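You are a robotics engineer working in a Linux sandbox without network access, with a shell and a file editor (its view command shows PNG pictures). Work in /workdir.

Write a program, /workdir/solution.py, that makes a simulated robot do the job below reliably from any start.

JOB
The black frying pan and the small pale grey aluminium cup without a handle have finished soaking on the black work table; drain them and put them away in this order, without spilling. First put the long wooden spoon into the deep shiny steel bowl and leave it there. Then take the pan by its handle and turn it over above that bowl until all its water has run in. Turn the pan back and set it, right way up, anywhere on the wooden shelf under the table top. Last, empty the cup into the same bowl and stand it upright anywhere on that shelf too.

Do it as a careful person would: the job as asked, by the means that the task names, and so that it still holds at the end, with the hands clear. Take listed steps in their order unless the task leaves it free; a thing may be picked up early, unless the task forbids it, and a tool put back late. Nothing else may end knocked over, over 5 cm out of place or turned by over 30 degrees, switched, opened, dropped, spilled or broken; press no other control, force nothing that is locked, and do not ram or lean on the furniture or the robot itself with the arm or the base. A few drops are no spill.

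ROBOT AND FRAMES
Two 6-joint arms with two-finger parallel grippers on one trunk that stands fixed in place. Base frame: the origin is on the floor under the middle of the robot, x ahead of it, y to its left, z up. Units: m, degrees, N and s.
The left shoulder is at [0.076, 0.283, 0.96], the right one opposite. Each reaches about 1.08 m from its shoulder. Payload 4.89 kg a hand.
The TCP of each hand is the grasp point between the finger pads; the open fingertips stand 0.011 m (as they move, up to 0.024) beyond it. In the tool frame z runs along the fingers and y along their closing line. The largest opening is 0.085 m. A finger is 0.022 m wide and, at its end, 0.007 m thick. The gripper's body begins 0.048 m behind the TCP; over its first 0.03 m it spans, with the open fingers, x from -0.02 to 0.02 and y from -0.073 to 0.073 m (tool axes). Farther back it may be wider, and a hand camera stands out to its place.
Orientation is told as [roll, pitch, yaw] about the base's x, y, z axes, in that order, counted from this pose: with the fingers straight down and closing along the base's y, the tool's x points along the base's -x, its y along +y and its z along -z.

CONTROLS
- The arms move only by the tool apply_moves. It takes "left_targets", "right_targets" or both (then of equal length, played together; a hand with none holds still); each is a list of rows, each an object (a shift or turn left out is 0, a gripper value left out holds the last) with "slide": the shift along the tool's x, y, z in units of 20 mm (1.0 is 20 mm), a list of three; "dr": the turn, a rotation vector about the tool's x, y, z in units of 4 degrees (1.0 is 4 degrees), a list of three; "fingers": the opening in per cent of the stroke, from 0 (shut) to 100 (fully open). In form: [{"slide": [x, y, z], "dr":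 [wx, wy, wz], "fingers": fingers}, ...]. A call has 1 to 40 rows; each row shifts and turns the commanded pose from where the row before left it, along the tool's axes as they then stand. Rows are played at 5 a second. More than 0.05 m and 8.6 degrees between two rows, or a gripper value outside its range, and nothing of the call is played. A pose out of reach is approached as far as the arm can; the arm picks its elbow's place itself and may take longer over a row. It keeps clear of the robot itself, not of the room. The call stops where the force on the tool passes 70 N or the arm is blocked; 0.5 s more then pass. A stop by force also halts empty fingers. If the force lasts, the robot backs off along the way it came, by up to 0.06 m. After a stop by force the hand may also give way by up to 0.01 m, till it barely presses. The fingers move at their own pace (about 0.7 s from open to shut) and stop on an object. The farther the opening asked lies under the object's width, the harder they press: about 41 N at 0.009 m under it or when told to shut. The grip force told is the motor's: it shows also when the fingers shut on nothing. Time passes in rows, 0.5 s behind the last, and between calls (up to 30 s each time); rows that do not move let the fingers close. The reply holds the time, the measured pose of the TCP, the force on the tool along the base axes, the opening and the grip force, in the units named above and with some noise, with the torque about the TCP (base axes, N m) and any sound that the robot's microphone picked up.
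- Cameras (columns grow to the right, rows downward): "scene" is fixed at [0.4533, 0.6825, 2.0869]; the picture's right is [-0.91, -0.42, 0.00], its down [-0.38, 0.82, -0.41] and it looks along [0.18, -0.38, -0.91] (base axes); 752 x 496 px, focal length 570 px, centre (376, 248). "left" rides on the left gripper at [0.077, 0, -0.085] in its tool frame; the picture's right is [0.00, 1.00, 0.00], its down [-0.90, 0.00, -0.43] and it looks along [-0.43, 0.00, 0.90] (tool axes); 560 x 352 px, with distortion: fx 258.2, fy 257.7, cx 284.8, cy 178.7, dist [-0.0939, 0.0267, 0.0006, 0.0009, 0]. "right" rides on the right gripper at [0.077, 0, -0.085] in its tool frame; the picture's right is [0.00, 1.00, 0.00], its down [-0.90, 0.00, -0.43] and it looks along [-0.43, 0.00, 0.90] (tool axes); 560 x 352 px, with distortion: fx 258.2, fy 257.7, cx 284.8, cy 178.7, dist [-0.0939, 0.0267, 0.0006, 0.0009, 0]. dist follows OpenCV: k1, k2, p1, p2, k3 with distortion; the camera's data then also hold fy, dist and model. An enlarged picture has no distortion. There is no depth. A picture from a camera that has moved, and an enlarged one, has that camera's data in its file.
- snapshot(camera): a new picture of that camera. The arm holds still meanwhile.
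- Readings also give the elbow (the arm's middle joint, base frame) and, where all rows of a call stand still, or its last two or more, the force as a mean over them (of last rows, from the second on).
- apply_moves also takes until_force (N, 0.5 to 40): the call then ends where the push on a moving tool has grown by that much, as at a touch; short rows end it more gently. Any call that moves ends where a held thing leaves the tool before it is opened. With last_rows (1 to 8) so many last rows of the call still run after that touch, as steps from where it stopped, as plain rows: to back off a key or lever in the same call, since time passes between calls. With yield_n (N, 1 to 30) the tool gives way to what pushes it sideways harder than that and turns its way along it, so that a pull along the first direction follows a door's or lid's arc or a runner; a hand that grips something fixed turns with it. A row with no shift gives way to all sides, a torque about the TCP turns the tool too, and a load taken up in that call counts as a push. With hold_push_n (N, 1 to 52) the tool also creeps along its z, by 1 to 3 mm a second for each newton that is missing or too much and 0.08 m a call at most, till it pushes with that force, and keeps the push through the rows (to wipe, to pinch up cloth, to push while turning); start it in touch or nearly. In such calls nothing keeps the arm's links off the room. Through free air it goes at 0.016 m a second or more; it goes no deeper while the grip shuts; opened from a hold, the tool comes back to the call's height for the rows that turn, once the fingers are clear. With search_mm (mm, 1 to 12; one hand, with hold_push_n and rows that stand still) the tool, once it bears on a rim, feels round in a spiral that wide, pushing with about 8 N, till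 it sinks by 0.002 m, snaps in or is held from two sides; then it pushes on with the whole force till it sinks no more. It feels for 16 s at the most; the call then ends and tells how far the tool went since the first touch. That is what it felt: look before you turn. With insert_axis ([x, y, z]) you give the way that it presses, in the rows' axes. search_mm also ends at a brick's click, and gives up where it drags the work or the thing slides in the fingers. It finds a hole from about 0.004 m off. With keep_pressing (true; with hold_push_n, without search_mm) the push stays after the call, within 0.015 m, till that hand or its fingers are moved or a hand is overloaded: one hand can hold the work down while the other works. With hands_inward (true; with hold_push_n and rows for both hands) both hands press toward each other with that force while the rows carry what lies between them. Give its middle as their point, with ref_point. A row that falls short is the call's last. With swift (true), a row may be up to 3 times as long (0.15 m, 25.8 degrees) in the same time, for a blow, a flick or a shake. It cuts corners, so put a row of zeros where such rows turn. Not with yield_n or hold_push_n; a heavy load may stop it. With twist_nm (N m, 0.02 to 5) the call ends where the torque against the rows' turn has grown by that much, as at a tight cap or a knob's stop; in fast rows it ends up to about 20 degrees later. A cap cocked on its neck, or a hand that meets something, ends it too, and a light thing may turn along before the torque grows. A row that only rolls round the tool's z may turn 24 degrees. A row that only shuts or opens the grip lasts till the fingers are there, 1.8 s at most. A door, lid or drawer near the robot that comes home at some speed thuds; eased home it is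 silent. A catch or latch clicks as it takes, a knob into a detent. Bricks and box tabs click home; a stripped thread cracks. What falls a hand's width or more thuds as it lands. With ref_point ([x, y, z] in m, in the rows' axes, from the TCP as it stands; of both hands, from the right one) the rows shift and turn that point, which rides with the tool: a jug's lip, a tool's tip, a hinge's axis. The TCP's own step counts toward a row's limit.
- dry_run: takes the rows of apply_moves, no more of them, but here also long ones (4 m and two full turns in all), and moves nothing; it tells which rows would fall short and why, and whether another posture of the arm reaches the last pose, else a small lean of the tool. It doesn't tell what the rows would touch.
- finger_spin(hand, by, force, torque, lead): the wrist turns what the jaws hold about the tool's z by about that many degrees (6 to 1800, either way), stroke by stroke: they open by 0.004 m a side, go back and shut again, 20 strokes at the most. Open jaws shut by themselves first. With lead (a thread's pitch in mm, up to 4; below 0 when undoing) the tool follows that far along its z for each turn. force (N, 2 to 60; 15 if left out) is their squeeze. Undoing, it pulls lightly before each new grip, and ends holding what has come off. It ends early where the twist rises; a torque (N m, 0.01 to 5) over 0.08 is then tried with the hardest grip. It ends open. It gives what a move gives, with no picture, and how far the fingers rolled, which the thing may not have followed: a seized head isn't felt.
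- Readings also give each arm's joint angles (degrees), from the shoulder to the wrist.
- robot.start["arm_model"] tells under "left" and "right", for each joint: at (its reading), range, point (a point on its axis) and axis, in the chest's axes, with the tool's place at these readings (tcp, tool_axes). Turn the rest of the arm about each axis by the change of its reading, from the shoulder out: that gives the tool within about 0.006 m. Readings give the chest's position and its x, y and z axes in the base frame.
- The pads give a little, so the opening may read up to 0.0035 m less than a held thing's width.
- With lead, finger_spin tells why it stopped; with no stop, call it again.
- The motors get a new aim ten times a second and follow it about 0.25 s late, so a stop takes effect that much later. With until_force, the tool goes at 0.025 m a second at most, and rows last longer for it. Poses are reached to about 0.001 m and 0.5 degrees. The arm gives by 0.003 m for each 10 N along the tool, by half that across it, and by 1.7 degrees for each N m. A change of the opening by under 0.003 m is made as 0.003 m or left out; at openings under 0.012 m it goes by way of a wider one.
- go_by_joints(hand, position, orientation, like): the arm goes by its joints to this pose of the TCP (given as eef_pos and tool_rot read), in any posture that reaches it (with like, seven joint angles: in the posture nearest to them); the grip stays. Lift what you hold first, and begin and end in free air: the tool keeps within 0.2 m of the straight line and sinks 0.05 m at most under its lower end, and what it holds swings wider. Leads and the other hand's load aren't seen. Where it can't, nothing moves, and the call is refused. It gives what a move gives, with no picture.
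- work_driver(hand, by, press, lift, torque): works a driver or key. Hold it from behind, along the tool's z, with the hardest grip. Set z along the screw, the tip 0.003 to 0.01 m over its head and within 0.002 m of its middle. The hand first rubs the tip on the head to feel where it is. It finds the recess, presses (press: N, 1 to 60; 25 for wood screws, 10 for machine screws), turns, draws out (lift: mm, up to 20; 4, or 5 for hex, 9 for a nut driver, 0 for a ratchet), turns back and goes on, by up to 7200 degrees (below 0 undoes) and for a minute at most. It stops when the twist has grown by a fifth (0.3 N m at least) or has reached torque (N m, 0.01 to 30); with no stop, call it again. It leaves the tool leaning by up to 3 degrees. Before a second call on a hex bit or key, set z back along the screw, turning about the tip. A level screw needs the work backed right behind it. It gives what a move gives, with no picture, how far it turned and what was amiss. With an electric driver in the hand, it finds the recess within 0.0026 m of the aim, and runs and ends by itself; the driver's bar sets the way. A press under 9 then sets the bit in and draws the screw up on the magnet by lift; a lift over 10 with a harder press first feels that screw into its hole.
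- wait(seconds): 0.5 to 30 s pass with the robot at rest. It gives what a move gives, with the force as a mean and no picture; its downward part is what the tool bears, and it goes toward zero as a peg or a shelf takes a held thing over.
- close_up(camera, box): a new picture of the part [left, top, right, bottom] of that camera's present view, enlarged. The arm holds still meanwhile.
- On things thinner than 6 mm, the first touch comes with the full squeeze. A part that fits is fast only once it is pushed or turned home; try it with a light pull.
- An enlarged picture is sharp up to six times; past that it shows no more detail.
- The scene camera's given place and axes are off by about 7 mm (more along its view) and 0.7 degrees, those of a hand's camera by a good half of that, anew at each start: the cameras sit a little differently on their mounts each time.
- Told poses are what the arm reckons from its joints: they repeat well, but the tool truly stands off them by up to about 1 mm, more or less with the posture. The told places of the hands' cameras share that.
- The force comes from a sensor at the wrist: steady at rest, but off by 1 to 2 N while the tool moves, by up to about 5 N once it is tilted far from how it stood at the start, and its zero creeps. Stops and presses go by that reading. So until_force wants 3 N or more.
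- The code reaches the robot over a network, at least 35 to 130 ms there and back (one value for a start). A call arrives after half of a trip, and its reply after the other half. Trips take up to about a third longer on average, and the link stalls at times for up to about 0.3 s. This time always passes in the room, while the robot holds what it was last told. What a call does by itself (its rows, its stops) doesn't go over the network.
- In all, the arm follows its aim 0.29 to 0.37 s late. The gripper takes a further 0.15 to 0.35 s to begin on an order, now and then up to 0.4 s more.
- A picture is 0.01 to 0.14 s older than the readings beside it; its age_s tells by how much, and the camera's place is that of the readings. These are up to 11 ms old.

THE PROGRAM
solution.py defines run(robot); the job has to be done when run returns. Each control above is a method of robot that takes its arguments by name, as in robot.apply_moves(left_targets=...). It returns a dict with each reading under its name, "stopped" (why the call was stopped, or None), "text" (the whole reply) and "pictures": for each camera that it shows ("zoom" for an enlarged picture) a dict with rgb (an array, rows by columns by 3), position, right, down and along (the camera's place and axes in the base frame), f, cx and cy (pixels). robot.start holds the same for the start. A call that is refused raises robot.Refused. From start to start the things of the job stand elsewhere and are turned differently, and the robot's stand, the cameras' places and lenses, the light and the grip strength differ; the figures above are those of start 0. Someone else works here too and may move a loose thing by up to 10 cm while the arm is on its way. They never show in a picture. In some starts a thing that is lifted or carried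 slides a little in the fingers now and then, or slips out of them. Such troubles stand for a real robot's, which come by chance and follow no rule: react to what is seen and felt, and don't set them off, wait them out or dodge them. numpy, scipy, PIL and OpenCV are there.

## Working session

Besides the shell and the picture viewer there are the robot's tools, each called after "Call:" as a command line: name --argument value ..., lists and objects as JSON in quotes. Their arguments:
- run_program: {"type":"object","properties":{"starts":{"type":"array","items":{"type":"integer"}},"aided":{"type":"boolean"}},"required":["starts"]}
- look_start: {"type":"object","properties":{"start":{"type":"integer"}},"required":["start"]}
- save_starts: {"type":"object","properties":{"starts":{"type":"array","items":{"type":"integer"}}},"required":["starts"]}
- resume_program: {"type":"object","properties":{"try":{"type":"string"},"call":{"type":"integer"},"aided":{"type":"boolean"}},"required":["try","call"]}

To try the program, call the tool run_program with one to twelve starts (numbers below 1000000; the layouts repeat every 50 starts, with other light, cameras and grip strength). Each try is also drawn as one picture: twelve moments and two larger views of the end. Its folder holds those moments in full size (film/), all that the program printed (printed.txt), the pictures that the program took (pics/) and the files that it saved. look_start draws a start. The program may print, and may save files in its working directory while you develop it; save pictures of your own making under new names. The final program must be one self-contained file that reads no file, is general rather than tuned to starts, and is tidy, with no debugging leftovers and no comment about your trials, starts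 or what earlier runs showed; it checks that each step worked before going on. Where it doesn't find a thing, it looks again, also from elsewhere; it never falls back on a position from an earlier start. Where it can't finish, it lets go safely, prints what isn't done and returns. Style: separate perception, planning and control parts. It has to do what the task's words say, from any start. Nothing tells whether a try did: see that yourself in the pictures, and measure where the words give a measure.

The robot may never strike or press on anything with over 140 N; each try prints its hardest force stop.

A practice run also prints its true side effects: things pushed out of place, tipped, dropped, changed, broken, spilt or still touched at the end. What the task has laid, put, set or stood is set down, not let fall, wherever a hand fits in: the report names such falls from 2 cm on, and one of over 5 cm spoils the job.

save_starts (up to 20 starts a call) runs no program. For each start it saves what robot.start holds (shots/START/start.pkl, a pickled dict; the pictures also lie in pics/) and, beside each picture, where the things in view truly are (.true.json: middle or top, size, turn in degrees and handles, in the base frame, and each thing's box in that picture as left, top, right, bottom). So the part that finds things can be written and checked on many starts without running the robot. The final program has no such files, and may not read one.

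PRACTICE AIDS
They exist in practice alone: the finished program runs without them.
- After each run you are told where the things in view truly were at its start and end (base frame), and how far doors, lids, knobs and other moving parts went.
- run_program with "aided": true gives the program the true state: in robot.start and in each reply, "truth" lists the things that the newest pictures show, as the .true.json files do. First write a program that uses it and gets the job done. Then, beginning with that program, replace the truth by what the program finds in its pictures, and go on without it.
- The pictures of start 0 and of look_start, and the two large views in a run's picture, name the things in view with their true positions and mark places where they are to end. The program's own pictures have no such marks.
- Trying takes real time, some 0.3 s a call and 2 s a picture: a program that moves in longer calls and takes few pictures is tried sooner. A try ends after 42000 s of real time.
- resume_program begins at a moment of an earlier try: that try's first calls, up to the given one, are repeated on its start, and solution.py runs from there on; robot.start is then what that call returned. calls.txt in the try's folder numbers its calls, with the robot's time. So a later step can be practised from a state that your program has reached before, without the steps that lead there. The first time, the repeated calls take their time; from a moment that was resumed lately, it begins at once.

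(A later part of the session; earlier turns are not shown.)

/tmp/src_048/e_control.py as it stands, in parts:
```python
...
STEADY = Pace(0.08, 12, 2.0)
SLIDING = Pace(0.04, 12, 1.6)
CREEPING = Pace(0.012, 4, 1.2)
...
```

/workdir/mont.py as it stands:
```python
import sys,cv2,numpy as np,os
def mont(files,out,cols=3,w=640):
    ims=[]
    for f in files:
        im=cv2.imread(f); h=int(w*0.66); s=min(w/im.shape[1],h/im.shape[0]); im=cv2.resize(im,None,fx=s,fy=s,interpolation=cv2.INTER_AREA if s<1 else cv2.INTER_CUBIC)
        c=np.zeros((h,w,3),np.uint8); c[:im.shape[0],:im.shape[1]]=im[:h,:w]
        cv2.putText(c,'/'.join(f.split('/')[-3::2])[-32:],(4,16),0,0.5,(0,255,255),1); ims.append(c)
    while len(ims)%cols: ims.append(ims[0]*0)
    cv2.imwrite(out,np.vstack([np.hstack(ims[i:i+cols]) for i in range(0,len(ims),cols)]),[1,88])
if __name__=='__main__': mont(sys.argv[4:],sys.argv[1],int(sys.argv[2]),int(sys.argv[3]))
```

Call:
run_program --starts '[101,677,60,586,152,359]' --aided true

```text
start 101: the program ran to its end; ended at 343 s after 74 calls; force stops 0; side effects: frying pan is still touched; picture: runs/050_start101/film.png
truly, at the start (base frame, m): wooden spoon middle [0.731, 0.5, 0.984], turned -90.0 degrees; deep steel bowl middle [0.708, 0.163, 0.978], turned -46.0 degrees; frying pan middle [0.818, 0.5, 0.971], turned 0.0 degrees; aluminium cup middle [0.748, -0.147, 0.968], turned -124.0 degrees
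truly, at the end (base frame, m): wooden spoon middle [0.745, 0.225, 1.035], turned -120.0 degrees; deep steel bowl middle [0.708, 0.162, 0.978], turned -46.0 degrees; frying pan middle [0.812, 0.499, 0.971], turned 0.0 degrees; aluminium cup middle [0.748, -0.147, 0.968], turned -124.0 degrees; sour cherry middle [0.917, 0.578, 0.942], turned -90.0 degrees; sour cherry middle [0.894, 0.578, 0.942], turned -90.0 degrees; saucer middle [0.905, 0.59, 0.937], turned -90.0 degrees; sour cherry middle [0.917, 0.601, 0.942], turned -90.0 degrees; sour cherry middle [0.894, 0.601, 0.942], turned -90.0 degrees; cherry stoner middle [1.05, 0.58, 0.991], turned -90.0 degrees; cherry stoner plunger middle [1.03, 0.58, 1.071], slid to -0.0 (shut 0.0, open 0.022); nutcracker middle [1.115, 0.41, 0.96], turned -90.0 degrees; brass mortar middle [0.94, 0.74, 0.964], turned -90.0 degrees; pinch of saffron middle [1.075, 0.717, 0.937], turned -90.0 degrees; saucer middle [1.075, 0.73, 0.937], turned -90.0 degrees; pinch of saffron middle [1.075, 0.741, 0.937], turned -90.0 degrees
truly, parts that move: cherry stoner plunger slides from 0 (shut) to 22 (open) mm: -0 at the start, -0 to -0 on the way, -0 at the end; press lever turns from 0 (shut) to 62 (open) degrees: 0 at the start, 0 to 0 on the way, 0 at the end; nutcracker lever turns from 0 (shut) to 80 (open) degrees: 0 at the start, 0 to 0 on the way, 0 at the end
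0.018 forth 20/9 17/8 15/8 17/8 22/9 o24.1 g37
0.018 back 18/8 19/8 21/8 21/8 23/8 o24.1 g37
0.018 forth 22/8 22/8 23/8 18/8 15/8 o24.1 g36
0.018 back 19/8 15/8 18/8 15/8 15/8 o24.1 g37
0.027 forth 18/9 20/9 22/9 o24.1 g37
0.027 back 22/9 24/9 23/9 o24.1 g37
0.027 forth 24/9 21/9 22/9 o24.1 g37
0.027 back 24/9 25/9 24/9 o24.1 g36
real 825 sim 342

start 677: the program ran to its end; ended at 307 s after 70 calls; force stops 0; side effects: frying pan is still touched; picture: runs/050_start677/film.png
truly, at the start (base frame, m): wooden spoon middle [0.731, 0.5, 0.984], turned -90.0 degrees; deep steel bowl middle [0.727, 0.243, 0.978], turned -87.0 degrees; frying pan middle [0.818, 0.5, 0.971], turned 0.0 degrees; aluminium cup middle [0.754, -0.02, 0.968], turned 15.0 degrees
truly, at the end (base frame, m): wooden spoon middle [0.763, 0.307, 1.034], turned -120.0 degrees; deep steel bowl middle [0.727, 0.243, 0.978], turned -86.0 degrees; frying pan middle [0.815, 0.501, 0.971], turned -1.0 degrees; aluminium cup middle [0.754, -0.02, 0.968], turned 15.0 degrees; sour cherry middle [0.917, 0.578, 0.942], turned -90.0 degrees; sour cherry middle [0.894, 0.578, 0.942], turned -90.0 degrees; saucer middle [0.905, 0.59, 0.937], turned -90.0 degrees; sour cherry middle [0.917, 0.601, 0.942], turned -90.0 degrees; sour cherry middle [0.894, 0.601, 0.942], turned -90.0 degrees; cherry stoner middle [1.05, 0.58, 0.991], turned -90.0 degrees; cherry stoner plunger middle [1.03, 0.58, 1.071], slid to -0.0 (shut 0.0, open 0.022); nutcracker middle [1.115, 0.41, 0.96], turned -90.0 degrees; brass mortar middle [0.94, 0.74, 0.964], turned -90.0 degrees; saucer middle [1.075, 0.73, 0.937], turned -90.0 degrees; walnut middle [1.221, 0.552, 0.947], turned 0.0 degrees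; walnut middle [1.222, 0.587, 0.947], turned 0.0 degrees
truly, parts that move: cherry stoner plunger slides from 0 (shut) to 22 (open) mm: -0 at the start, -0 to -0 on the way, -0 at the end; press lever turns from 0 (shut) to 62 (open) degrees: 0 at the start, 0 to 0 on the way, 0 at the end; nutcracker lever turns from 0 (shut) to 80 (open) degrees: 0 at the start, 0 to 0 on the way, 0 at the end
0.018 forth 24/10 20/8 17/8 19/8 o24.5 g42
0.018 back 22/8 19/8 21/8 23/8 o24.1 g42
0.018 forth 25/8 26/8 24/8 25/8 o24.1 g42
0.018 back 20/8 19/8 18/8 19/8 o24.1 g42
0.027 forth 16/8 15/8 18/8 o24.1 g42
0.027 back 17/8 18/8 21/8 o24.1 g42
0.027 forth 21/8 21/8 20/8 o24.1 g42
0.027 back 23/8 19/8 21/8 o24.1 g42
real 750 sim 307

start 60: the program ran to its end; ended at 285 s after 68 calls; force stops 0; side effects: frying pan is still touched; picture: runs/050_start60/film.png
truly, at the start (base frame, m): wooden spoon middle [0.731, 0.5, 0.984], turned -90.0 degrees; deep steel bowl middle [0.723, 0.116, 0.978], turned -163.0 degrees; frying pan middle [0.818, 0.5, 0.971], turned 0.0 degrees; aluminium cup middle [0.685, -0.183, 0.968], turned 173.0 degrees
truly, at the end (base frame, m): wooden spoon middle [0.76, 0.179, 1.032], turned -120.0 degrees; deep steel bowl middle [0.722, 0.116, 0.978], turned -163.0 degrees; frying pan middle [0.813, 0.498, 0.972], turned 0.0 degrees; aluminium cup middle [0.685, -0.183, 0.968], turned 173.0 degrees; sour cherry middle [0.916, 0.578, 0.942], turned -90.0 degrees; sour cherry middle [0.893, 0.578, 0.942], turned -90.0 degrees; saucer middle [0.905, 0.59, 0.937], turned -90.0 degrees; sour cherry middle [0.916, 0.601, 0.942], turned -90.0 degrees; sour cherry middle [0.893, 0.601, 0.942], turned -90.0 degrees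; cherry stoner middle [1.05, 0.58, 0.991], turned -90.0 degrees; cherry stoner plunger middle [1.03, 0.58, 1.071], slid to -0.0 (shut 0.0, open 0.022); nutcracker middle [1.115, 0.41, 0.96], turned -90.0 degrees; brass mortar middle [0.94, 0.74, 0.964], turned -90.0 degrees; pinch of saffron middle [1.075, 0.718, 0.937], turned -90.0 degrees; saucer middle [1.075, 0.73, 0.937], turned -90.0 degrees; walnut middle [1.221, 0.553, 0.947], turned 0.0 degrees
truly, parts that move: cherry stoner plunger slides from 0 (shut) to 22 (open) mm: -0 at the start, -0 to -0 on the way, -0 at the end; press lever turns from 0 (shut) to 62 (open) degrees: 0 at the start, 0 to 0 on the way, 0 at the end; nutcracker lever turns from 0 (shut) to 80 (open) degrees: 0 at the start, 0 to 0 on the way, 0 at the end
0.018 forth 18/8 19/9 15/8 17/8 21/8 o24.0 g43
0.018 back 18/8 20/8 19/8 21/8 23/8 o24.0 g42
0.018 forth 21/8 21/8 22/8 18/8 15/8 o24.0 g43
0.018 back 19/8 15/8 18/8 14/8 15/8 o24.0 g43
0.027 forth 19/9 19/8 21/8 o24.0 g42
0.027 back 23/8 23/8 250/9 WOKE before [0.727 0.499 0.044] F [-1.4, 1.2, -0.2]
real 911 sim 285

start 586: the program ran to its end; ended at 307 s after 70 calls; force stops 0; side effects: frying pan is still touched; picture: runs/050_start586/film.png
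truly, at the start (base frame, m): wooden spoon middle [0.731, 0.5, 0.984], turned -90.0 degrees; deep steel bowl middle [0.643, 0.215, 0.978], turned -96.0 degrees; frying pan middle [0.818, 0.5, 0.971], turned 0.0 degrees; aluminium cup middle [0.809, 0.157, 0.968], turned -164.0 degrees
truly, at the end (base frame, m): wooden spoon middle [0.691, 0.273, 1.033], turned -131.0 degrees; deep steel bowl middle [0.646, 0.216, 0.978], turned -92.0 degrees; frying pan middle [0.815, 0.501, 0.971], turned 0.0 degrees; aluminium cup middle [0.809, 0.157, 0.968], turned -164.0 degrees; sour cherry middle [0.917, 0.578, 0.942], turned -90.0 degrees; sour cherry middle [0.894, 0.578, 0.942], turned -90.0 degrees; saucer middle [0.905, 0.59, 0.937], turned -90.0 degrees; sour cherry middle [0.917, 0.601, 0.942], turned -90.0 degrees; sour cherry middle [0.894, 0.601, 0.942], turned -90.0 degrees; cherry stoner middle [1.05, 0.58, 0.991], turned -90.0 degrees; cherry stoner plunger middle [1.03, 0.58, 1.071], slid to -0.0 (shut 0.0, open 0.022); nutcracker middle [1.115, 0.41, 0.96], turned -90.0 degrees; brass mortar middle [0.94, 0.74, 0.964], turned -90.0 degrees; pinch of saffron middle [1.075, 0.717, 0.937], turned -90.0 degrees; saucer middle [1.075, 0.73, 0.937], turned -90.0 degrees; pinch of saffron middle [1.075, 0.741, 0.937], turned -90.0 degrees
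truly, parts that move: cherry stoner plunger slides from 0 (shut) to 22 (open) mm: -0 at the start, -0 to -0 on the way, -0 at the end; nutcracker lever turns from 0 (shut) to 80 (open) degrees: 0 at the start, 0 to 0 on the way, 0 at the end
0.018 forth 19/9 17/9 24/9 22/8 o24.6 g41
0.018 back 22/9 22/8 23/8 25/8 o24.2 g41
0.018 forth 23/8 24/8 22/8 17/8 o24.2 g41
0.018 back 17/9 19/8 19/8 17/8 o24.2 g41
0.027 forth 15/8 18/8 16/8 o24.2 g40
0.027 back 18/8 21/8 20/8 o24.2 g41
0.027 forth 20/8 21/8 22/8 o24.2 g41
0.027 back 20/8 19/8 22/8 o24.2 g41
real 730 sim 307

start 152: the program ran to its end; ended at 355 s after 79 calls; force stops 0; side effects: frying pan is still touched; picture: runs/050_start152/film.png
truly, at the start (base frame, m): wooden spoon middle [0.731, 0.5, 0.984], turned -90.0 degrees; deep steel bowl middle [0.788, 0.199, 0.978], turned 88.0 degrees; frying pan middle [0.818, 0.5, 0.971], turned 0.0 degrees; aluminium cup middle [0.727, -0.016, 0.968], turned -63.0 degrees
truly, at the end (base frame, m): wooden spoon middle [0.835, 0.259, 1.033], turned -129.0 degrees; deep steel bowl middle [0.79, 0.201, 0.978], turned 91.0 degrees; frying pan middle [0.813, 0.507, 0.971], turned -5.0 degrees; aluminium cup middle [0.727, -0.016, 0.968], turned -63.0 degrees; sour cherry middle [0.916, 0.578, 0.942], turned -90.0 degrees; sour cherry middle [0.893, 0.578, 0.942], turned -90.0 degrees; saucer middle [0.905, 0.59, 0.937], turned -90.0 degrees; sour cherry middle [0.916, 0.601, 0.942], turned -90.0 degrees; sour cherry middle [0.893, 0.601, 0.942], turned -90.0 degrees; cherry stoner middle [1.05, 0.58, 0.991], turned -90.0 degrees; cherry stoner plunger middle [1.03, 0.58, 1.071], slid to -0.0 (shut 0.0, open 0.022); nutcracker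 middle [1.115, 0.41, 0.96], turned -90.0 degrees; brass mortar middle [0.94, 0.74, 0.964], turned -90.0 degrees; pinch of saffron middle [1.075, 0.718, 0.937], turned -90.0 degrees; saucer middle [1.075, 0.73, 0.937], turned -90.0 degrees; walnut middle [1.221, 0.553, 0.947], turned 0.0 degrees
truly, parts that move: cherry stoner plunger slides from 0 (shut) to 22 (open) mm: -0 at the start, -0 to -0 on the way, -0 at the end; press lever turns from 0 (shut) to 62 (open) degrees: 0 at the start, 0 to 0 on the way, 0 at the end; nutcracker lever turns from 0 (shut) to 80 (open) degrees: 0 at the start, 0 to 0 on the way, 0 at the end
0.018 forth 23/9 17/8 18/8 15/8 18/8 o24.0 g20
0.018 back 21/8 20/8 21/8 23/8 23/8 o24.0 g20
0.018 forth 23/8 22/8 24/8 19/8 17/8 o24.0 g20
0.018 back 18/8 17/8 19/8 15/8 15/8 o24.0 g20
0.027 forth 17/7 16/7 17/7 19/7 o24.0 g20
0.027 back 22/8 19/7 19/7 20/7 o25.3 g20
0.027 forth 18/7 17/7 22/8 20/7 o24.0 g19
0.027 back 20/7 23/8 18/7 16/7 o25.5 g20
real 858 sim 355

start 359: the program ran to its end; ended at 310 s after 70 calls; force stops 0; side effects: frying pan is still touched; picture: runs/050_start359/film.png
truly, at the start (base frame, m): wooden spoon middle [0.731, 0.5, 0.984], turned -90.0 degrees; deep steel bowl middle [0.685, 0.232, 0.978], turned -78.0 degrees; frying pan middle [0.818, 0.5, 0.971], turned 0.0 degrees; aluminium cup middle [0.759, -0.012, 0.968], turned 107.0 degrees
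truly, at the end (base frame, m): wooden spoon middle [0.722, 0.299, 1.031], turned -119.0 degrees; deep steel bowl middle [0.686, 0.234, 0.978], turned -74.0 degrees; frying pan middle [0.811, 0.507, 0.971], turned -3.0 degrees; aluminium cup middle [0.759, -0.012, 0.968], turned 107.0 degrees; sour cherry middle [0.917, 0.578, 0.942], turned -90.0 degrees; sour cherry middle [0.894, 0.578, 0.942], turned -90.0 degrees; saucer middle [0.905, 0.59, 0.937], turned -90.0 degrees; sour cherry middle [0.917, 0.601, 0.942], turned -90.0 degrees; sour cherry middle [0.894, 0.601, 0.942], turned -90.0 degrees; cherry stoner middle [1.05, 0.58, 0.991], turned -90.0 degrees; cherry stoner plunger middle [1.03, 0.58, 1.071], slid to -0.0 (shut 0.0, open 0.022); nutcracker middle [1.115, 0.41, 0.96], turned -90.0 degrees; brass mortar middle [0.94, 0.74, 0.964], turned -90.0 degrees; pinch of saffron middle [1.075, 0.717, 0.937], turned -90.0 degrees; saucer middle [1.075, 0.73, 0.937], turned -90.0 degrees; pinch of saffron middle [1.075, 0.741, 0.937], turned -90.0 degrees
truly, parts that move: cherry stoner plunger slides from 0 (shut) to 22 (open) mm: -0 at the start, -0 to -0 on the way, -0 at the end; nutcracker lever turns from 0 (shut) to 80 (open) degrees: 0 at the start, 0 to 0 on the way, 0 at the end
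0.018 forth 22/10 18/8 17/8 19/8 o24.4 g23
0.018 back 23/9 20/8 21/8 23/9 o24.4 g23
0.018 forth 25/8 25/8 26/9 25/9 o24.4 g24
0.018 back 18/8 20/9 18/8 21/8 o24.1 g24
0.027 forth 15/8 15/8 20/9 o24.4 g24
0.027 back 18/8 19/8 22/8 o24.8 g24
0.027 forth 22/8 20/8 22/8 o24.1 g24
0.027 back 23/9 19/8 22/8 o24.4 g24
real 764 sim 310
```

```bash
cd /workdir; python3 -c "
from PIL import Image
import glob
ims=[]
for r in ('049_start101','049_start677','049_start60','049_start308','049_start412','049_start586','050_start60','050_start101'):
    p=sorted(glob.glob(f'runs/{r}/film/*.png'))[-1]; im=Image.open(p).convert('RGB'); w,h=im.size
    ims.append(im.crop((0,int(h*.2),int(w*.5),h)).resize((450,450)))
o=Image.new('RGB',(450*4,900))
for i,im in enumerate(ims): o.paste(im,(i%4*450,i//4*450))
o.save('v/a.jpg',quality=92)
"; python3 mont.py v/b.jpg 3 560 runs/048_start469/pics/018_left.png runs/048_start469/pics/025_right.png runs/048_start469/pics/030_right.png
```

```text
(no output)
```

View /workdir/v/a.jpg

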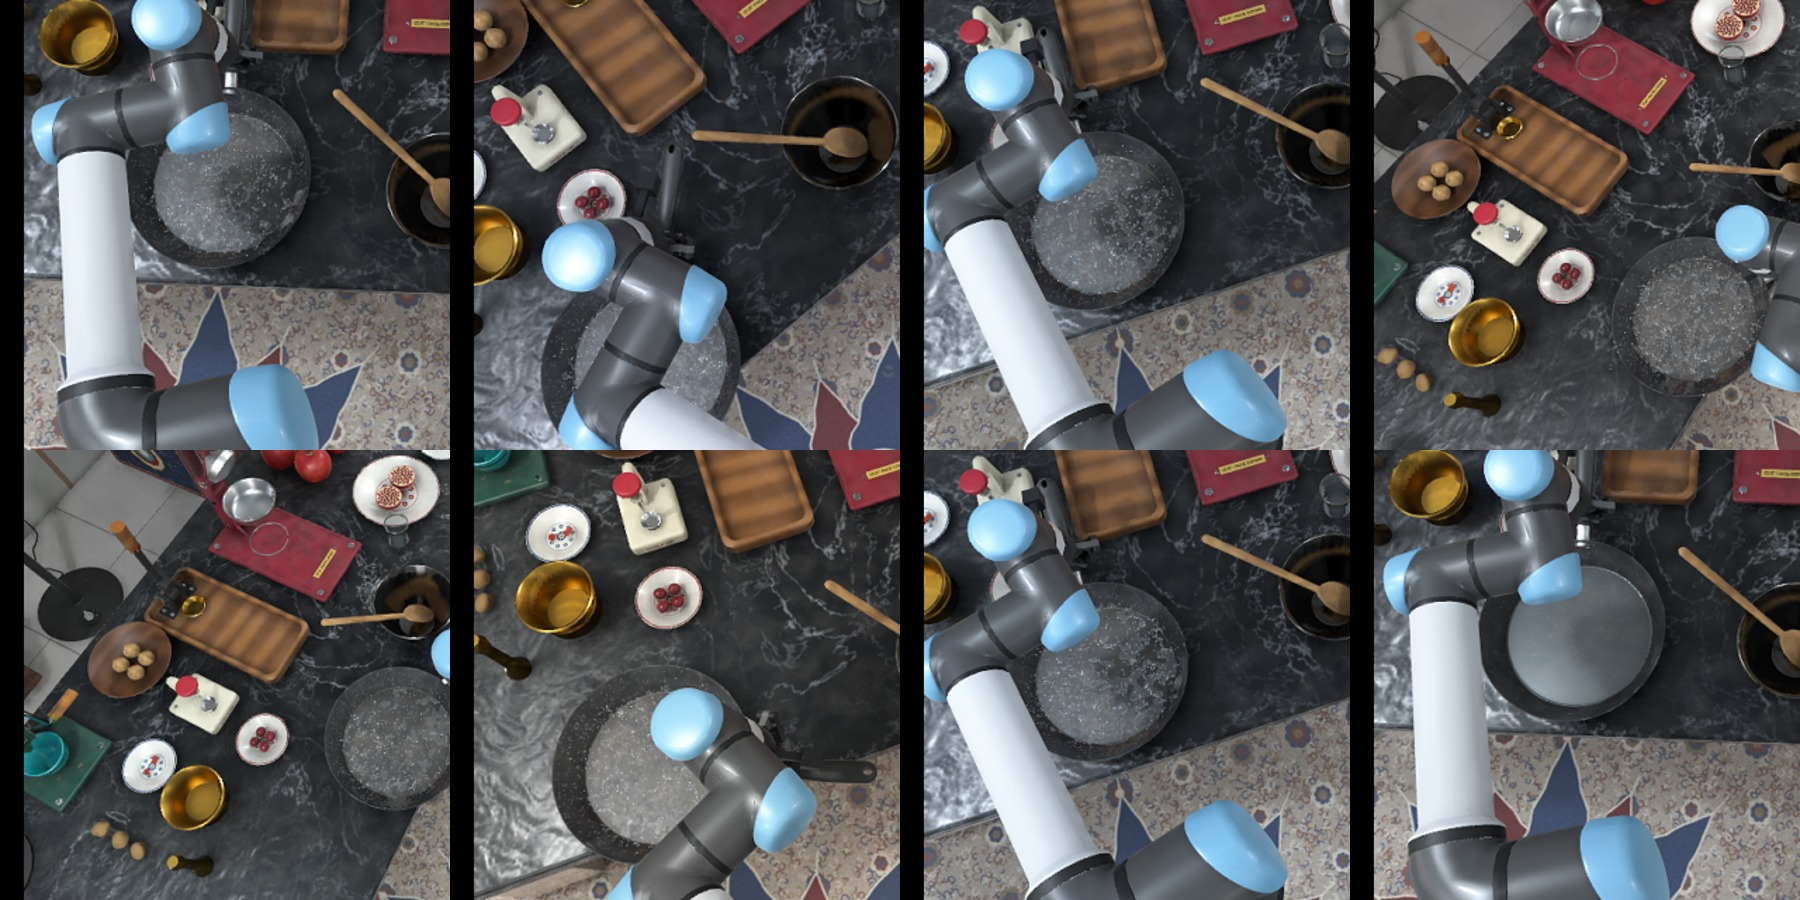

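View /workdir/v/b.jpg

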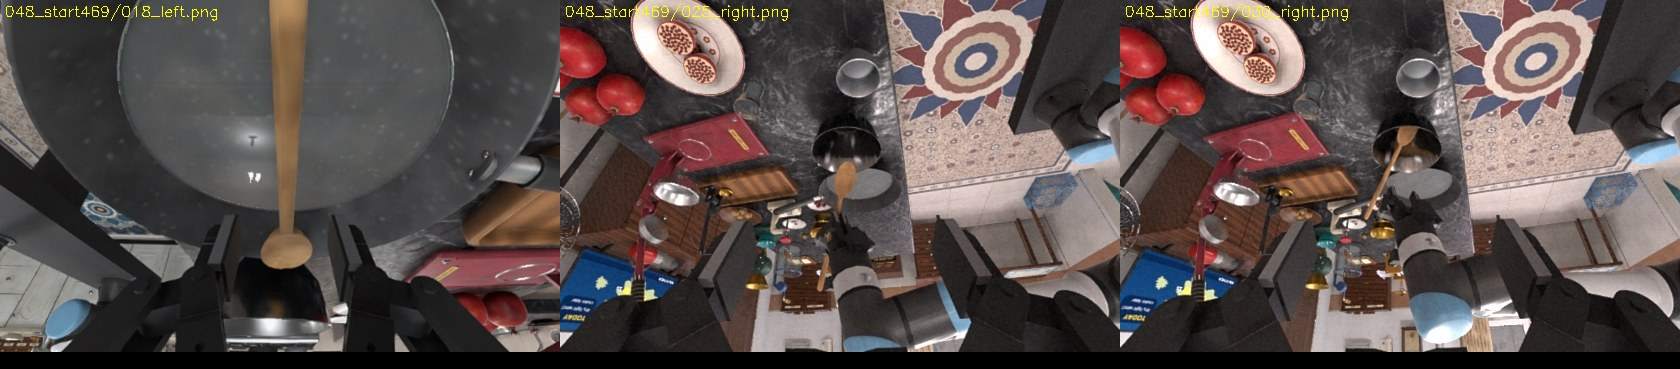

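```bash
cd /workdir; sed -i 's/^SLIDING = Pace(0.04, 12, 1.6)/SLIDING = Pace(0.015, 5, 1.6)/' src/e_control.py; grep -n SLIDING src/*.py; cat src/a_head.py src/c_model.py
```

```text
src/e_control.py:17:SLIDING = Pace(0.015, 5, 1.6)
src/f_job.py:325:            self.carry(self.planner.pan_slide(self.places)[1], SLIDING)
"""Put the spoon into the bowl, drain the pan and the cup into it and stand both on the shelf.

The pan is too heavy for one pinch: it is slid round on the table till both hands reach its handle.
Parts: geometry, perception, planning, control, and the job that joins them.
Poses are 4 x 4 matrices in the base frame; lengths are in m and angles in degrees.
"""
from contextlib import contextmanager, suppress
from dataclasses import dataclass, replace
from itertools import islice, product

import cv2
import numpy as np
from scipy.interpolate import BSpline, PchipInterpolator
from scipy.ndimage import gaussian_filter1d
from scipy.optimize import least_squares
from scipy.spatial.transform import Rotation

# Measures of the furniture and of the things. A vessel's frame lies in the middle of its rim, z up,
# the pan's x along its handle. The spoon's frame lies at the tip of its head, x along its shaft.
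TABLE_TOP, TABLE_THICKNESS = 0.928, 0.04
SHELF_TOP, SHELF_THICKNESS = 0.425, 0.03
SPOON_LENGTH, SPOON_RADIUS = 0.299, 0.006
HANDLE_END, HANDLE_SLOPE = 0.316, 12.0
BOTH = LEFT, RIGHT = 'left', 'right'
SCENE = 'scene'
STROKE = 0.085


@dataclass(frozen=True)
class Vessel:
    name: str
    radius: float
    foot_radius: float
    height: float


PAN = Vessel('pan', 0.140, 0.100, 0.048)
BOWL = Vessel('bowl', 0.085, 0.035, 0.101)
CUP = Vessel('cup', 0.042, 0.020, 0.080)


class Trouble(Exception):
    """A step that can't be done."""


# ================================================================================================
# Geometry
# ================================================================================================
X, Y, Z = np.eye(3)
FINGERS_DOWN = np.diag([-1.0, 1.0, -1.0, 1.0])
inverse = np.linalg.inv


def shift(x=0.0, y=0.0, z=0.0):
    """Pose of a shift; arrays give arrays of poses."""
    offset = np.stack(np.broadcast_arrays(x, y, z), -1)
    pose = np.tile(np.eye(4), offset.shape[:-1] + (1, 1))
    pose[..., :3, 3] = offset
    return pose


def turn(axis, degrees):
    """Pose of a turn about a unit axis; an array of angles gives an array of poses."""
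    return spin(np.multiply.outer(np.radians(degrees), axis))


def spin(rotation_vector):
    pose = np.tile(np.eye(4), np.shape(rotation_vector)[:-1] + (1, 1))
    pose[..., :3, :3] = Rotation.from_rotvec(rotation_vector).as_matrix()
    return pose


CAMERA = shift(0.077, 0, -0.085) @ turn(Y, -25.5) @ turn(Z, 90)


def place(pose):
    return pose[..., :3, 3]


def heading(pose):
    return np.degrees(np.arctan2(pose[..., 1, 0], pose[..., 0, 0]))


def moved(pose, offset):
    """The pose shifted along the base axes."""
    return shift(*offset) @ pose


def carry_points(poses, points):
    return points @ np.swapaxes(poses[..., :3, :3], -1, -2) + poses[..., None, :3, 3]


def unit(vectors):
    return vectors / np.linalg.norm(vectors, axis=-1, keepdims=True)


def ring(radius, z=0.0, count=24):
    angle = np.linspace(0, 2 * np.pi, count, endpoint=False)
    return np.c_[radius * np.cos(angle), radius * np.sin(angle), np.full(count, z)]


def handle_point(reach):
    """Point on the handle's axis at this distance from the pan's middle, in the pan's frame."""
    return np.array([reach, 0, 0.003 + (reach - 0.185) * np.tan(np.radians(HANDLE_SLOPE))])


def steps(poses):
    """Shifts and rotation vectors (degrees) from each pose to the next, in the axes of the former."""
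    change = inverse(poses[:-1]) @ poses[1:]
    return place(change), np.degrees(Rotation.from_matrix(change[:, :3, :3]).as_rotvec())


def difference(a, b):
    """Distance and angle between two poses."""
    return tuple(np.linalg.norm(part) for part in steps(np.array([a, b])))


def displacement(vessel, a, b):
    """How far a vessel lies from one pose to the other, at its middle or at its handle."""
    points = np.array([(0, 0, 0), handle_point(0.2) * (vessel is PAN)])
    return np.linalg.norm(carry_points(a, points) - carry_points(b, points), axis=1).max()


def standing(vessel, pose):
    """The vessel upright on the table or the shelf, whichever lies under this pose."""
    x, y, z = place(pose)
    return shift(x, y, vessel.height + (TABLE_TOP if z > TABLE_TOP else SHELF_TOP)) @ turn(Z, heading(pose))


def straight(start, end):
    """Path from one pose to another. A path maps fractions from 0 to 1 to poses."""
    turn_by = Rotation.from_matrix(end[:3, :3] @ start[:3, :3].T).as_rotvec()

    def path(fractions):
        poses = spin(np.outer(fractions, turn_by)) @ start
        poses[:, :3, 3] = place(start) + np.outer(fractions, place(end) - place(start))
        return poses
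    return path


def curve(corners):
    """Function of fractions that runs from the first row to the last and rounds the rows between."""
    degree = min(2, len(corners) - 1)
    knots = np.r_[[0.0] * degree, np.linspace(0, 1, len(corners) - degree + 1), [1.0] * degree]
    return BSpline(knots, np.array(corners, float), degree)


def rounded(corners):
    """Path along corners of (x, y, z, heading, pitch, roll)."""
    line = curve(corners)

    def path(fractions):
        x, y, z, angle, pitch, roll = line(fractions).T
        return shift(x, y, z) @ turn(Z, angle) @ turn(Y, pitch) @ turn(X, roll)
    return path


def corner(pose, near=0.0):
    """A pose as a corner, with the heading that lies within half a turn of near."""
    roll, pitch, angle = Rotation.from_matrix(pose[:3, :3]).as_euler('xyz', degrees=True)
    return np.r_[place(pose), (angle - near + 180) % 360 - 180 + near, pitch, roll]


def rest_of(path, pose):
    """What is left of a path from its pose nearest to this one."""
    fractions = np.linspace(0, 1, 400)
    done = fractions[np.abs(path(fractions) - pose).sum((1, 2)).argmin()]
    return lambda fractions: path(done + (1 - done) * fractions)


def holding(path, grips):
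    """The motion (a path for each hand) that takes a gripped thing along a path."""
    return {side: lambda fractions, grip=grip: path(fractions) @ grip for side, grip in grips.items()}


def sampled(path, count=12):
    return path(np.linspace(0, 1, count))


# ================================================================================================
# Planning: the arm and the room
# ================================================================================================
def dot(a, b):
    return (a * b).sum(-1)


def beads(start, end, radius, count):
    """Spheres (middle, radius) that fill a link."""
    return [(start + (end - start) * k, radius) for k in np.linspace(0, 1, count)]


def joined(links, *names):
    """The spheres of several links as (middles for each pose, radii)."""
    return np.concatenate([links[name][0] for name in names], 1), np.concatenate([links[name][1] for name in names])


def sphere_gap(a, b):
    squares = dot(a[0], a[0])[:, :, None] + dot(b[0], b[0])[:, None] - 2 * a[0] @ np.swapaxes(b[0], 1, 2)
    return (np.sqrt(np.abs(squares)) - a[1][:, None] - b[1]).min((1, 2))


class ArmModel:
    """Closed-form kinematics of an arm (elbow up) and its links as spheres. The right arm mirrors the left."""
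    JOINTS = [0, 1, 3, 4, 5, 6]
    GRIPPER = np.array([(0, y * side, z, radius) for side in (1, -1) for y, z, radius
                        in ((0.02, 0, 0.018), (0.028, -0.028, 0.018), (0.044, -0.058, 0.021), (0.042, -0.085, 0.02))]
                       + [(0.08, 0, -0.097, 0.027), (-0.042, 0, -0.102, 0.022)]
                       + [(0, 0, z, 0.04) for z in np.linspace(-0.105, -0.3, 6)])

    def __init__(self, start, side):
        model = start['arm_model'][LEFT]
        self.flipped = False
        self.mirror = np.diag([1.0, 1.0 if side == LEFT else -1.0, 1.0, 1.0])
        points = np.array(model['point'])[self.JOINTS]
        axes = np.array(model['axis'])[self.JOINTS]
        self.limits = np.array(model['range'])[self.JOINTS]
        self.base = points[0] + start['chest position']
        flat = points - np.outer((points - points[0]) @ axes[1], axes[1])
        self.upper, self.fore = np.linalg.norm(np.diff(flat[1:4], axis=0), axis=1)
        self.aside = (points[0] - points[4]) @ axes[1]
        self.wrist = (points[5] - points[4]) @ axes[4]
        self.hand = np.linalg.norm(points[4] + self.wrist * axes[4] - model['tcp'])

    def frames(self, joints):
        """The arm plane's normal, the elbow, the forearm's end in the wrist's plane, and the wrist's axis."""
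        pan, lift, bend, pitch = np.radians(joints[:, :4]).T
        ahead = np.c_[np.cos(pan), -np.sin(pan), 0 * pan]

        def leaning(angle):
            return ahead * np.sin(angle)[:, None] + Z * np.cos(angle)[:, None]
        normal = np.cross(Z, ahead)
        elbow = self.base + self.upper * leaning(lift)
        joint = elbow + self.fore * leaning(lift + bend) - self.aside * normal
        return normal, elbow, joint, leaning(lift + bend - pitch + np.pi / 2)

    def tool_poses(self, joints):
        normal, _, joint, axis = self.frames(joints)
        swing, roll = np.radians(joints[:, 4:5]), np.radians(joints[:, 5:6])
        along = -normal * np.cos(swing) - np.cross(axis, normal) * np.sin(swing)
        across = -axis * np.cos(roll) + np.cross(along, axis) * np.sin(roll)
        poses = shift(*(joint + self.wrist * axis + self.hand * along).T)
        poses[:, :3, :3] = np.stack([across, np.cross(along, across), along], -1)
        return self.mirror @ poses @ self.mirror

    def joints(self, poses):
        """Joint angles for an array of tool poses; a pose out of reach gets a straight elbow."""
        poses = self.mirror @ poses @ self.mirror
        along, across = poses[:, :3, 2], poses[:, :3, 0]
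        reach = place(poses) - self.hand * along - self.base
        azimuth = np.arctan2(reach[:, 1], reach[:, 0])
        azimuth += np.arcsin(np.minimum(self.aside / np.hypot(reach[:, 0], reach[:, 1]), 1))
        ahead = np.c_[np.cos(azimuth), np.sin(azimuth), 0 * azimuth]
        normal = np.cross(Z, ahead)
        swing = np.arccos(np.clip(-dot(along, normal), -0.999999, 0.999999)) * (-1 if self.flipped else 1)
        axis = np.cross(along, normal) / np.sin(swing)[:, None]
        out, up = dot(reach - self.wrist * axis, ahead), reach[:, 2] - self.wrist * axis[:, 2]
        cosine = (out ** 2 + up ** 2 - self.upper ** 2 - self.fore ** 2) / (2 * self.upper * self.fore)
        bend = np.arccos(np.clip(cosine, -1, 1))
        lift = np.arctan2(out, up) - np.arctan2(self.fore * np.sin(bend), self.upper + self.fore * np.cos(bend))
        pitch = lift + bend + np.pi / 2 - np.arctan2(dot(axis, ahead), axis[:, 2])
        roll = np.arctan2(dot(np.cross(axis, across), along), -dot(axis, across))
        joints = np.degrees(np.c_[-azimuth, lift, bend, pitch, swing, roll])
        middle = self.limits.mean(1)
        joints[0] = (joints[0] - middle + 180) % 360 - 180 + middle
        return np.degrees(np.unwrap(np.radians(joints), axis=0))

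    def links(self, joints, poses):
        normal, elbow, joint, axis = (vectors @ self.mirror[:3, :3] for vectors in self.frames(joints))
        fore_end, centre = joint + self.aside * normal, joint + self.wrist * axis
        base = np.broadcast_to(self.base @ self.mirror[:3, :3], elbow.shape)
        links = {
            'base': beads(base, base - 0.14 * Z, 0.07, 3),
            'upper': beads(base - 0.138 * normal, elbow - 0.138 * normal, 0.055, 7)
            + beads(elbow - 0.16 * normal, elbow + 0.01 * normal, 0.06, 4),
            'fore': beads(elbow, fore_end, 0.042, 9),
            'wrist': beads(fore_end + 0.02 * normal, joint, 0.042, 4) + beads(joint - 0.02 * axis, centre, 0.042, 3),
        }
        links = {name: (np.stack([s[0] for s in spheres], 1), np.array([s[1] for s in spheres]))
                 for name, spheres in links.items()}
        return {**links, 'hand': (carry_points(poses, self.GRIPPER[:, :3]), self.GRIPPER[:, 3])}

    @staticmethod
    def own_room(links, poses):
        """How much nearer the arm may come to itself before the robot keeps it clear."""
        cuff = carry_points(poses, np.array([[0, 0, -0.098]])), np.array([0.077])
        return np.min([sphere_gap(links['hand'], links['fore']), sphere_gap(cuff, links['fore']),
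                       sphere_gap(joined(links, 'wrist', 'hand'), joined(links, 'base', 'upper')) - 0.025], axis=0)


def box(low, high):
    """Obstacles are functions that give the distance of points from them."""
    def distance(points):
        out = np.maximum(np.array(low) - points, points - np.array(high))
        return np.linalg.norm(np.maximum(out, 0), axis=-1) + np.minimum(out.max(-1), 0)
    return distance


def drum(rim, radius):
    """An upright cylinder that ends at the given middle of its rim."""
    def distance(points):
        out = np.stack([np.linalg.norm(points[..., :2] - rim[:2], axis=-1) - radius,
                        np.maximum(points[..., 2] - rim[2], rim[2] - 0.1 - points[..., 2])], -1)
        return np.linalg.norm(np.maximum(out, 0), axis=-1) + np.minimum(out.max(-1), 0)
    return distance


def rod(start, end, radius):
    def distance(points):
        part = np.clip((points - start) @ (end - start) / np.sum((end - start) ** 2), 0, 1)
        return np.linalg.norm(points - start - part[..., None] * (end - start), axis=-1) - radius
    return distance


def body(vessel):
    """Points on the outside of a vessel, in its frame."""
    middle = (vessel.radius + vessel.foot_radius) / 2
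    return np.vstack([ring(vessel.radius), ring(middle + 0.005, -vessel.height / 2),
                      ring(vessel.foot_radius, -vessel.height), ring(vessel.foot_radius / 2, -vessel.height, 8)])


def outline(vessel):
    handle = [handle_point(reach) for reach in np.linspace(0.17, HANDLE_END, 5) if vessel is PAN]
    return np.vstack([body(vessel), *handle])


class Room:
    """What is known to stand about, and how much room a motion of the arms leaves."""
    METRES_PER_DEGREE = 0.002

    def __init__(self, arms, hands):
        self.arms, self.hands = arms, hands
        self.obstacles = {'stand': box([-0.15, -0.53, 0.0], [0.16, 0.53, 0.81])}

    def add_table(self, edge):
        """Only the front strip counts as free: low things stand behind it, and tall ones farther back."""
        self.obstacles['table'] = box([edge, -2, TABLE_TOP - TABLE_THICKNESS], [2, 2, TABLE_TOP])
        self.obstacles['low things'] = box([edge + 0.28, -2, TABLE_TOP], [2, 2, TABLE_TOP + 0.09])
        self.obstacles['tall things'] = box([edge + 0.49, -2, TABLE_TOP], [2, 2, TABLE_TOP + 0.45])

    def add_shelf(self, shelf):
        self.obstacles['shelf'] = box([shelf.front, -2, 0], [2, 2, SHELF_TOP])
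        self.obstacles['right leg'] = box([shelf.front - 0.04, -2, 0], [2, shelf.right, TABLE_TOP - 0.08])
        self.obstacles['left leg'] = box([shelf.front - 0.04, shelf.left, 0], [2, 2, TABLE_TOP - 0.08])
        for number, (low, high) in enumerate(shelf.taken):
            self.obstacles[f'shelf thing {number}'] = box([*low, SHELF_TOP], [*high, SHELF_TOP + 0.15])

    def add_vessel(self, vessel, pose):
        wall = drum(place(pose), vessel.radius)
        handle = rod(*carry_points(pose, np.array([handle_point(PAN.radius), handle_point(HANDLE_END)])), 0.015)
        self.obstacles[vessel.name] = (lambda p: np.minimum(wall(p), handle(p))) if vessel is PAN else wall

    def add_spoon(self, pose):
        self.obstacles['spoon'] = rod(place(pose), place(pose @ shift(SPOON_LENGTH)), SPOON_RADIUS)

    def arm_spheres(self, side):
        poses = self.hands[side][None]
        links = self.arms[side].links(self.arms[side].joints(poses), poses)
        middles, radii = joined(links, 'upper', 'fore', 'wrist', 'hand')
        return middles[0], radii

    def distance(self, points, ignore=()):
        return min(distance(points).min() for name, distance in self.obstacles.items() if name not in ignore)

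    def margins(self, moves, load=None, ignore=(), load_ignores=()):
        """Room left by joints, links and load at each step. Moves are tool poses by side; other arms stand still."""
        obstacles = {name: distance for name, distance in self.obstacles.items() if name not in ignore}
        result, links = {}, {}
        for side, arm in self.arms.items():
            poses = moves.get(side, self.hands[side][None])
            joints = arm.joints(poses)
            links[side] = own = arm.links(joints, poses)
            if side not in moves:
                continue
            to_limit = np.minimum(joints - arm.limits[:, 0], arm.limits[:, 1] - joints).min(1)
            to_singular = np.minimum(90 - np.abs(np.abs(joints[:, 4]) - 90), joints[:, 2]) - 10
            result[side, 'joints'] = np.minimum(to_limit, to_singular) * self.METRES_PER_DEGREE
            result[side, 'itself'] = arm.own_room(own, poses)
            points, radii = joined(own, 'upper', 'fore', 'wrist', 'hand')
            for name, distance in obstacles.items():
                result[side, name] = (distance(points) - radii).min(1)
        result[LEFT, RIGHT] = sphere_gap(*(joined(own, *own) for own in links.values())) - 0.008
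        if load is not None:
            for name in obstacles.keys() - set(load_ignores):
                result['load', name] = obstacles[name](load).min(1)
            for side, own in links.items():
                parts = joined(own, 'base', 'upper', 'fore', *(() if side in moves else ('wrist', 'hand')))
                result['load', side] = sphere_gap((load[:, ::2], np.zeros(load[:, ::2].shape[1])), parts)
        return result

    def margin(self, moves, load=None, ignore=(), load_ignores=()):
        return least(self.margins(moves, load, ignore, load_ignores))
```

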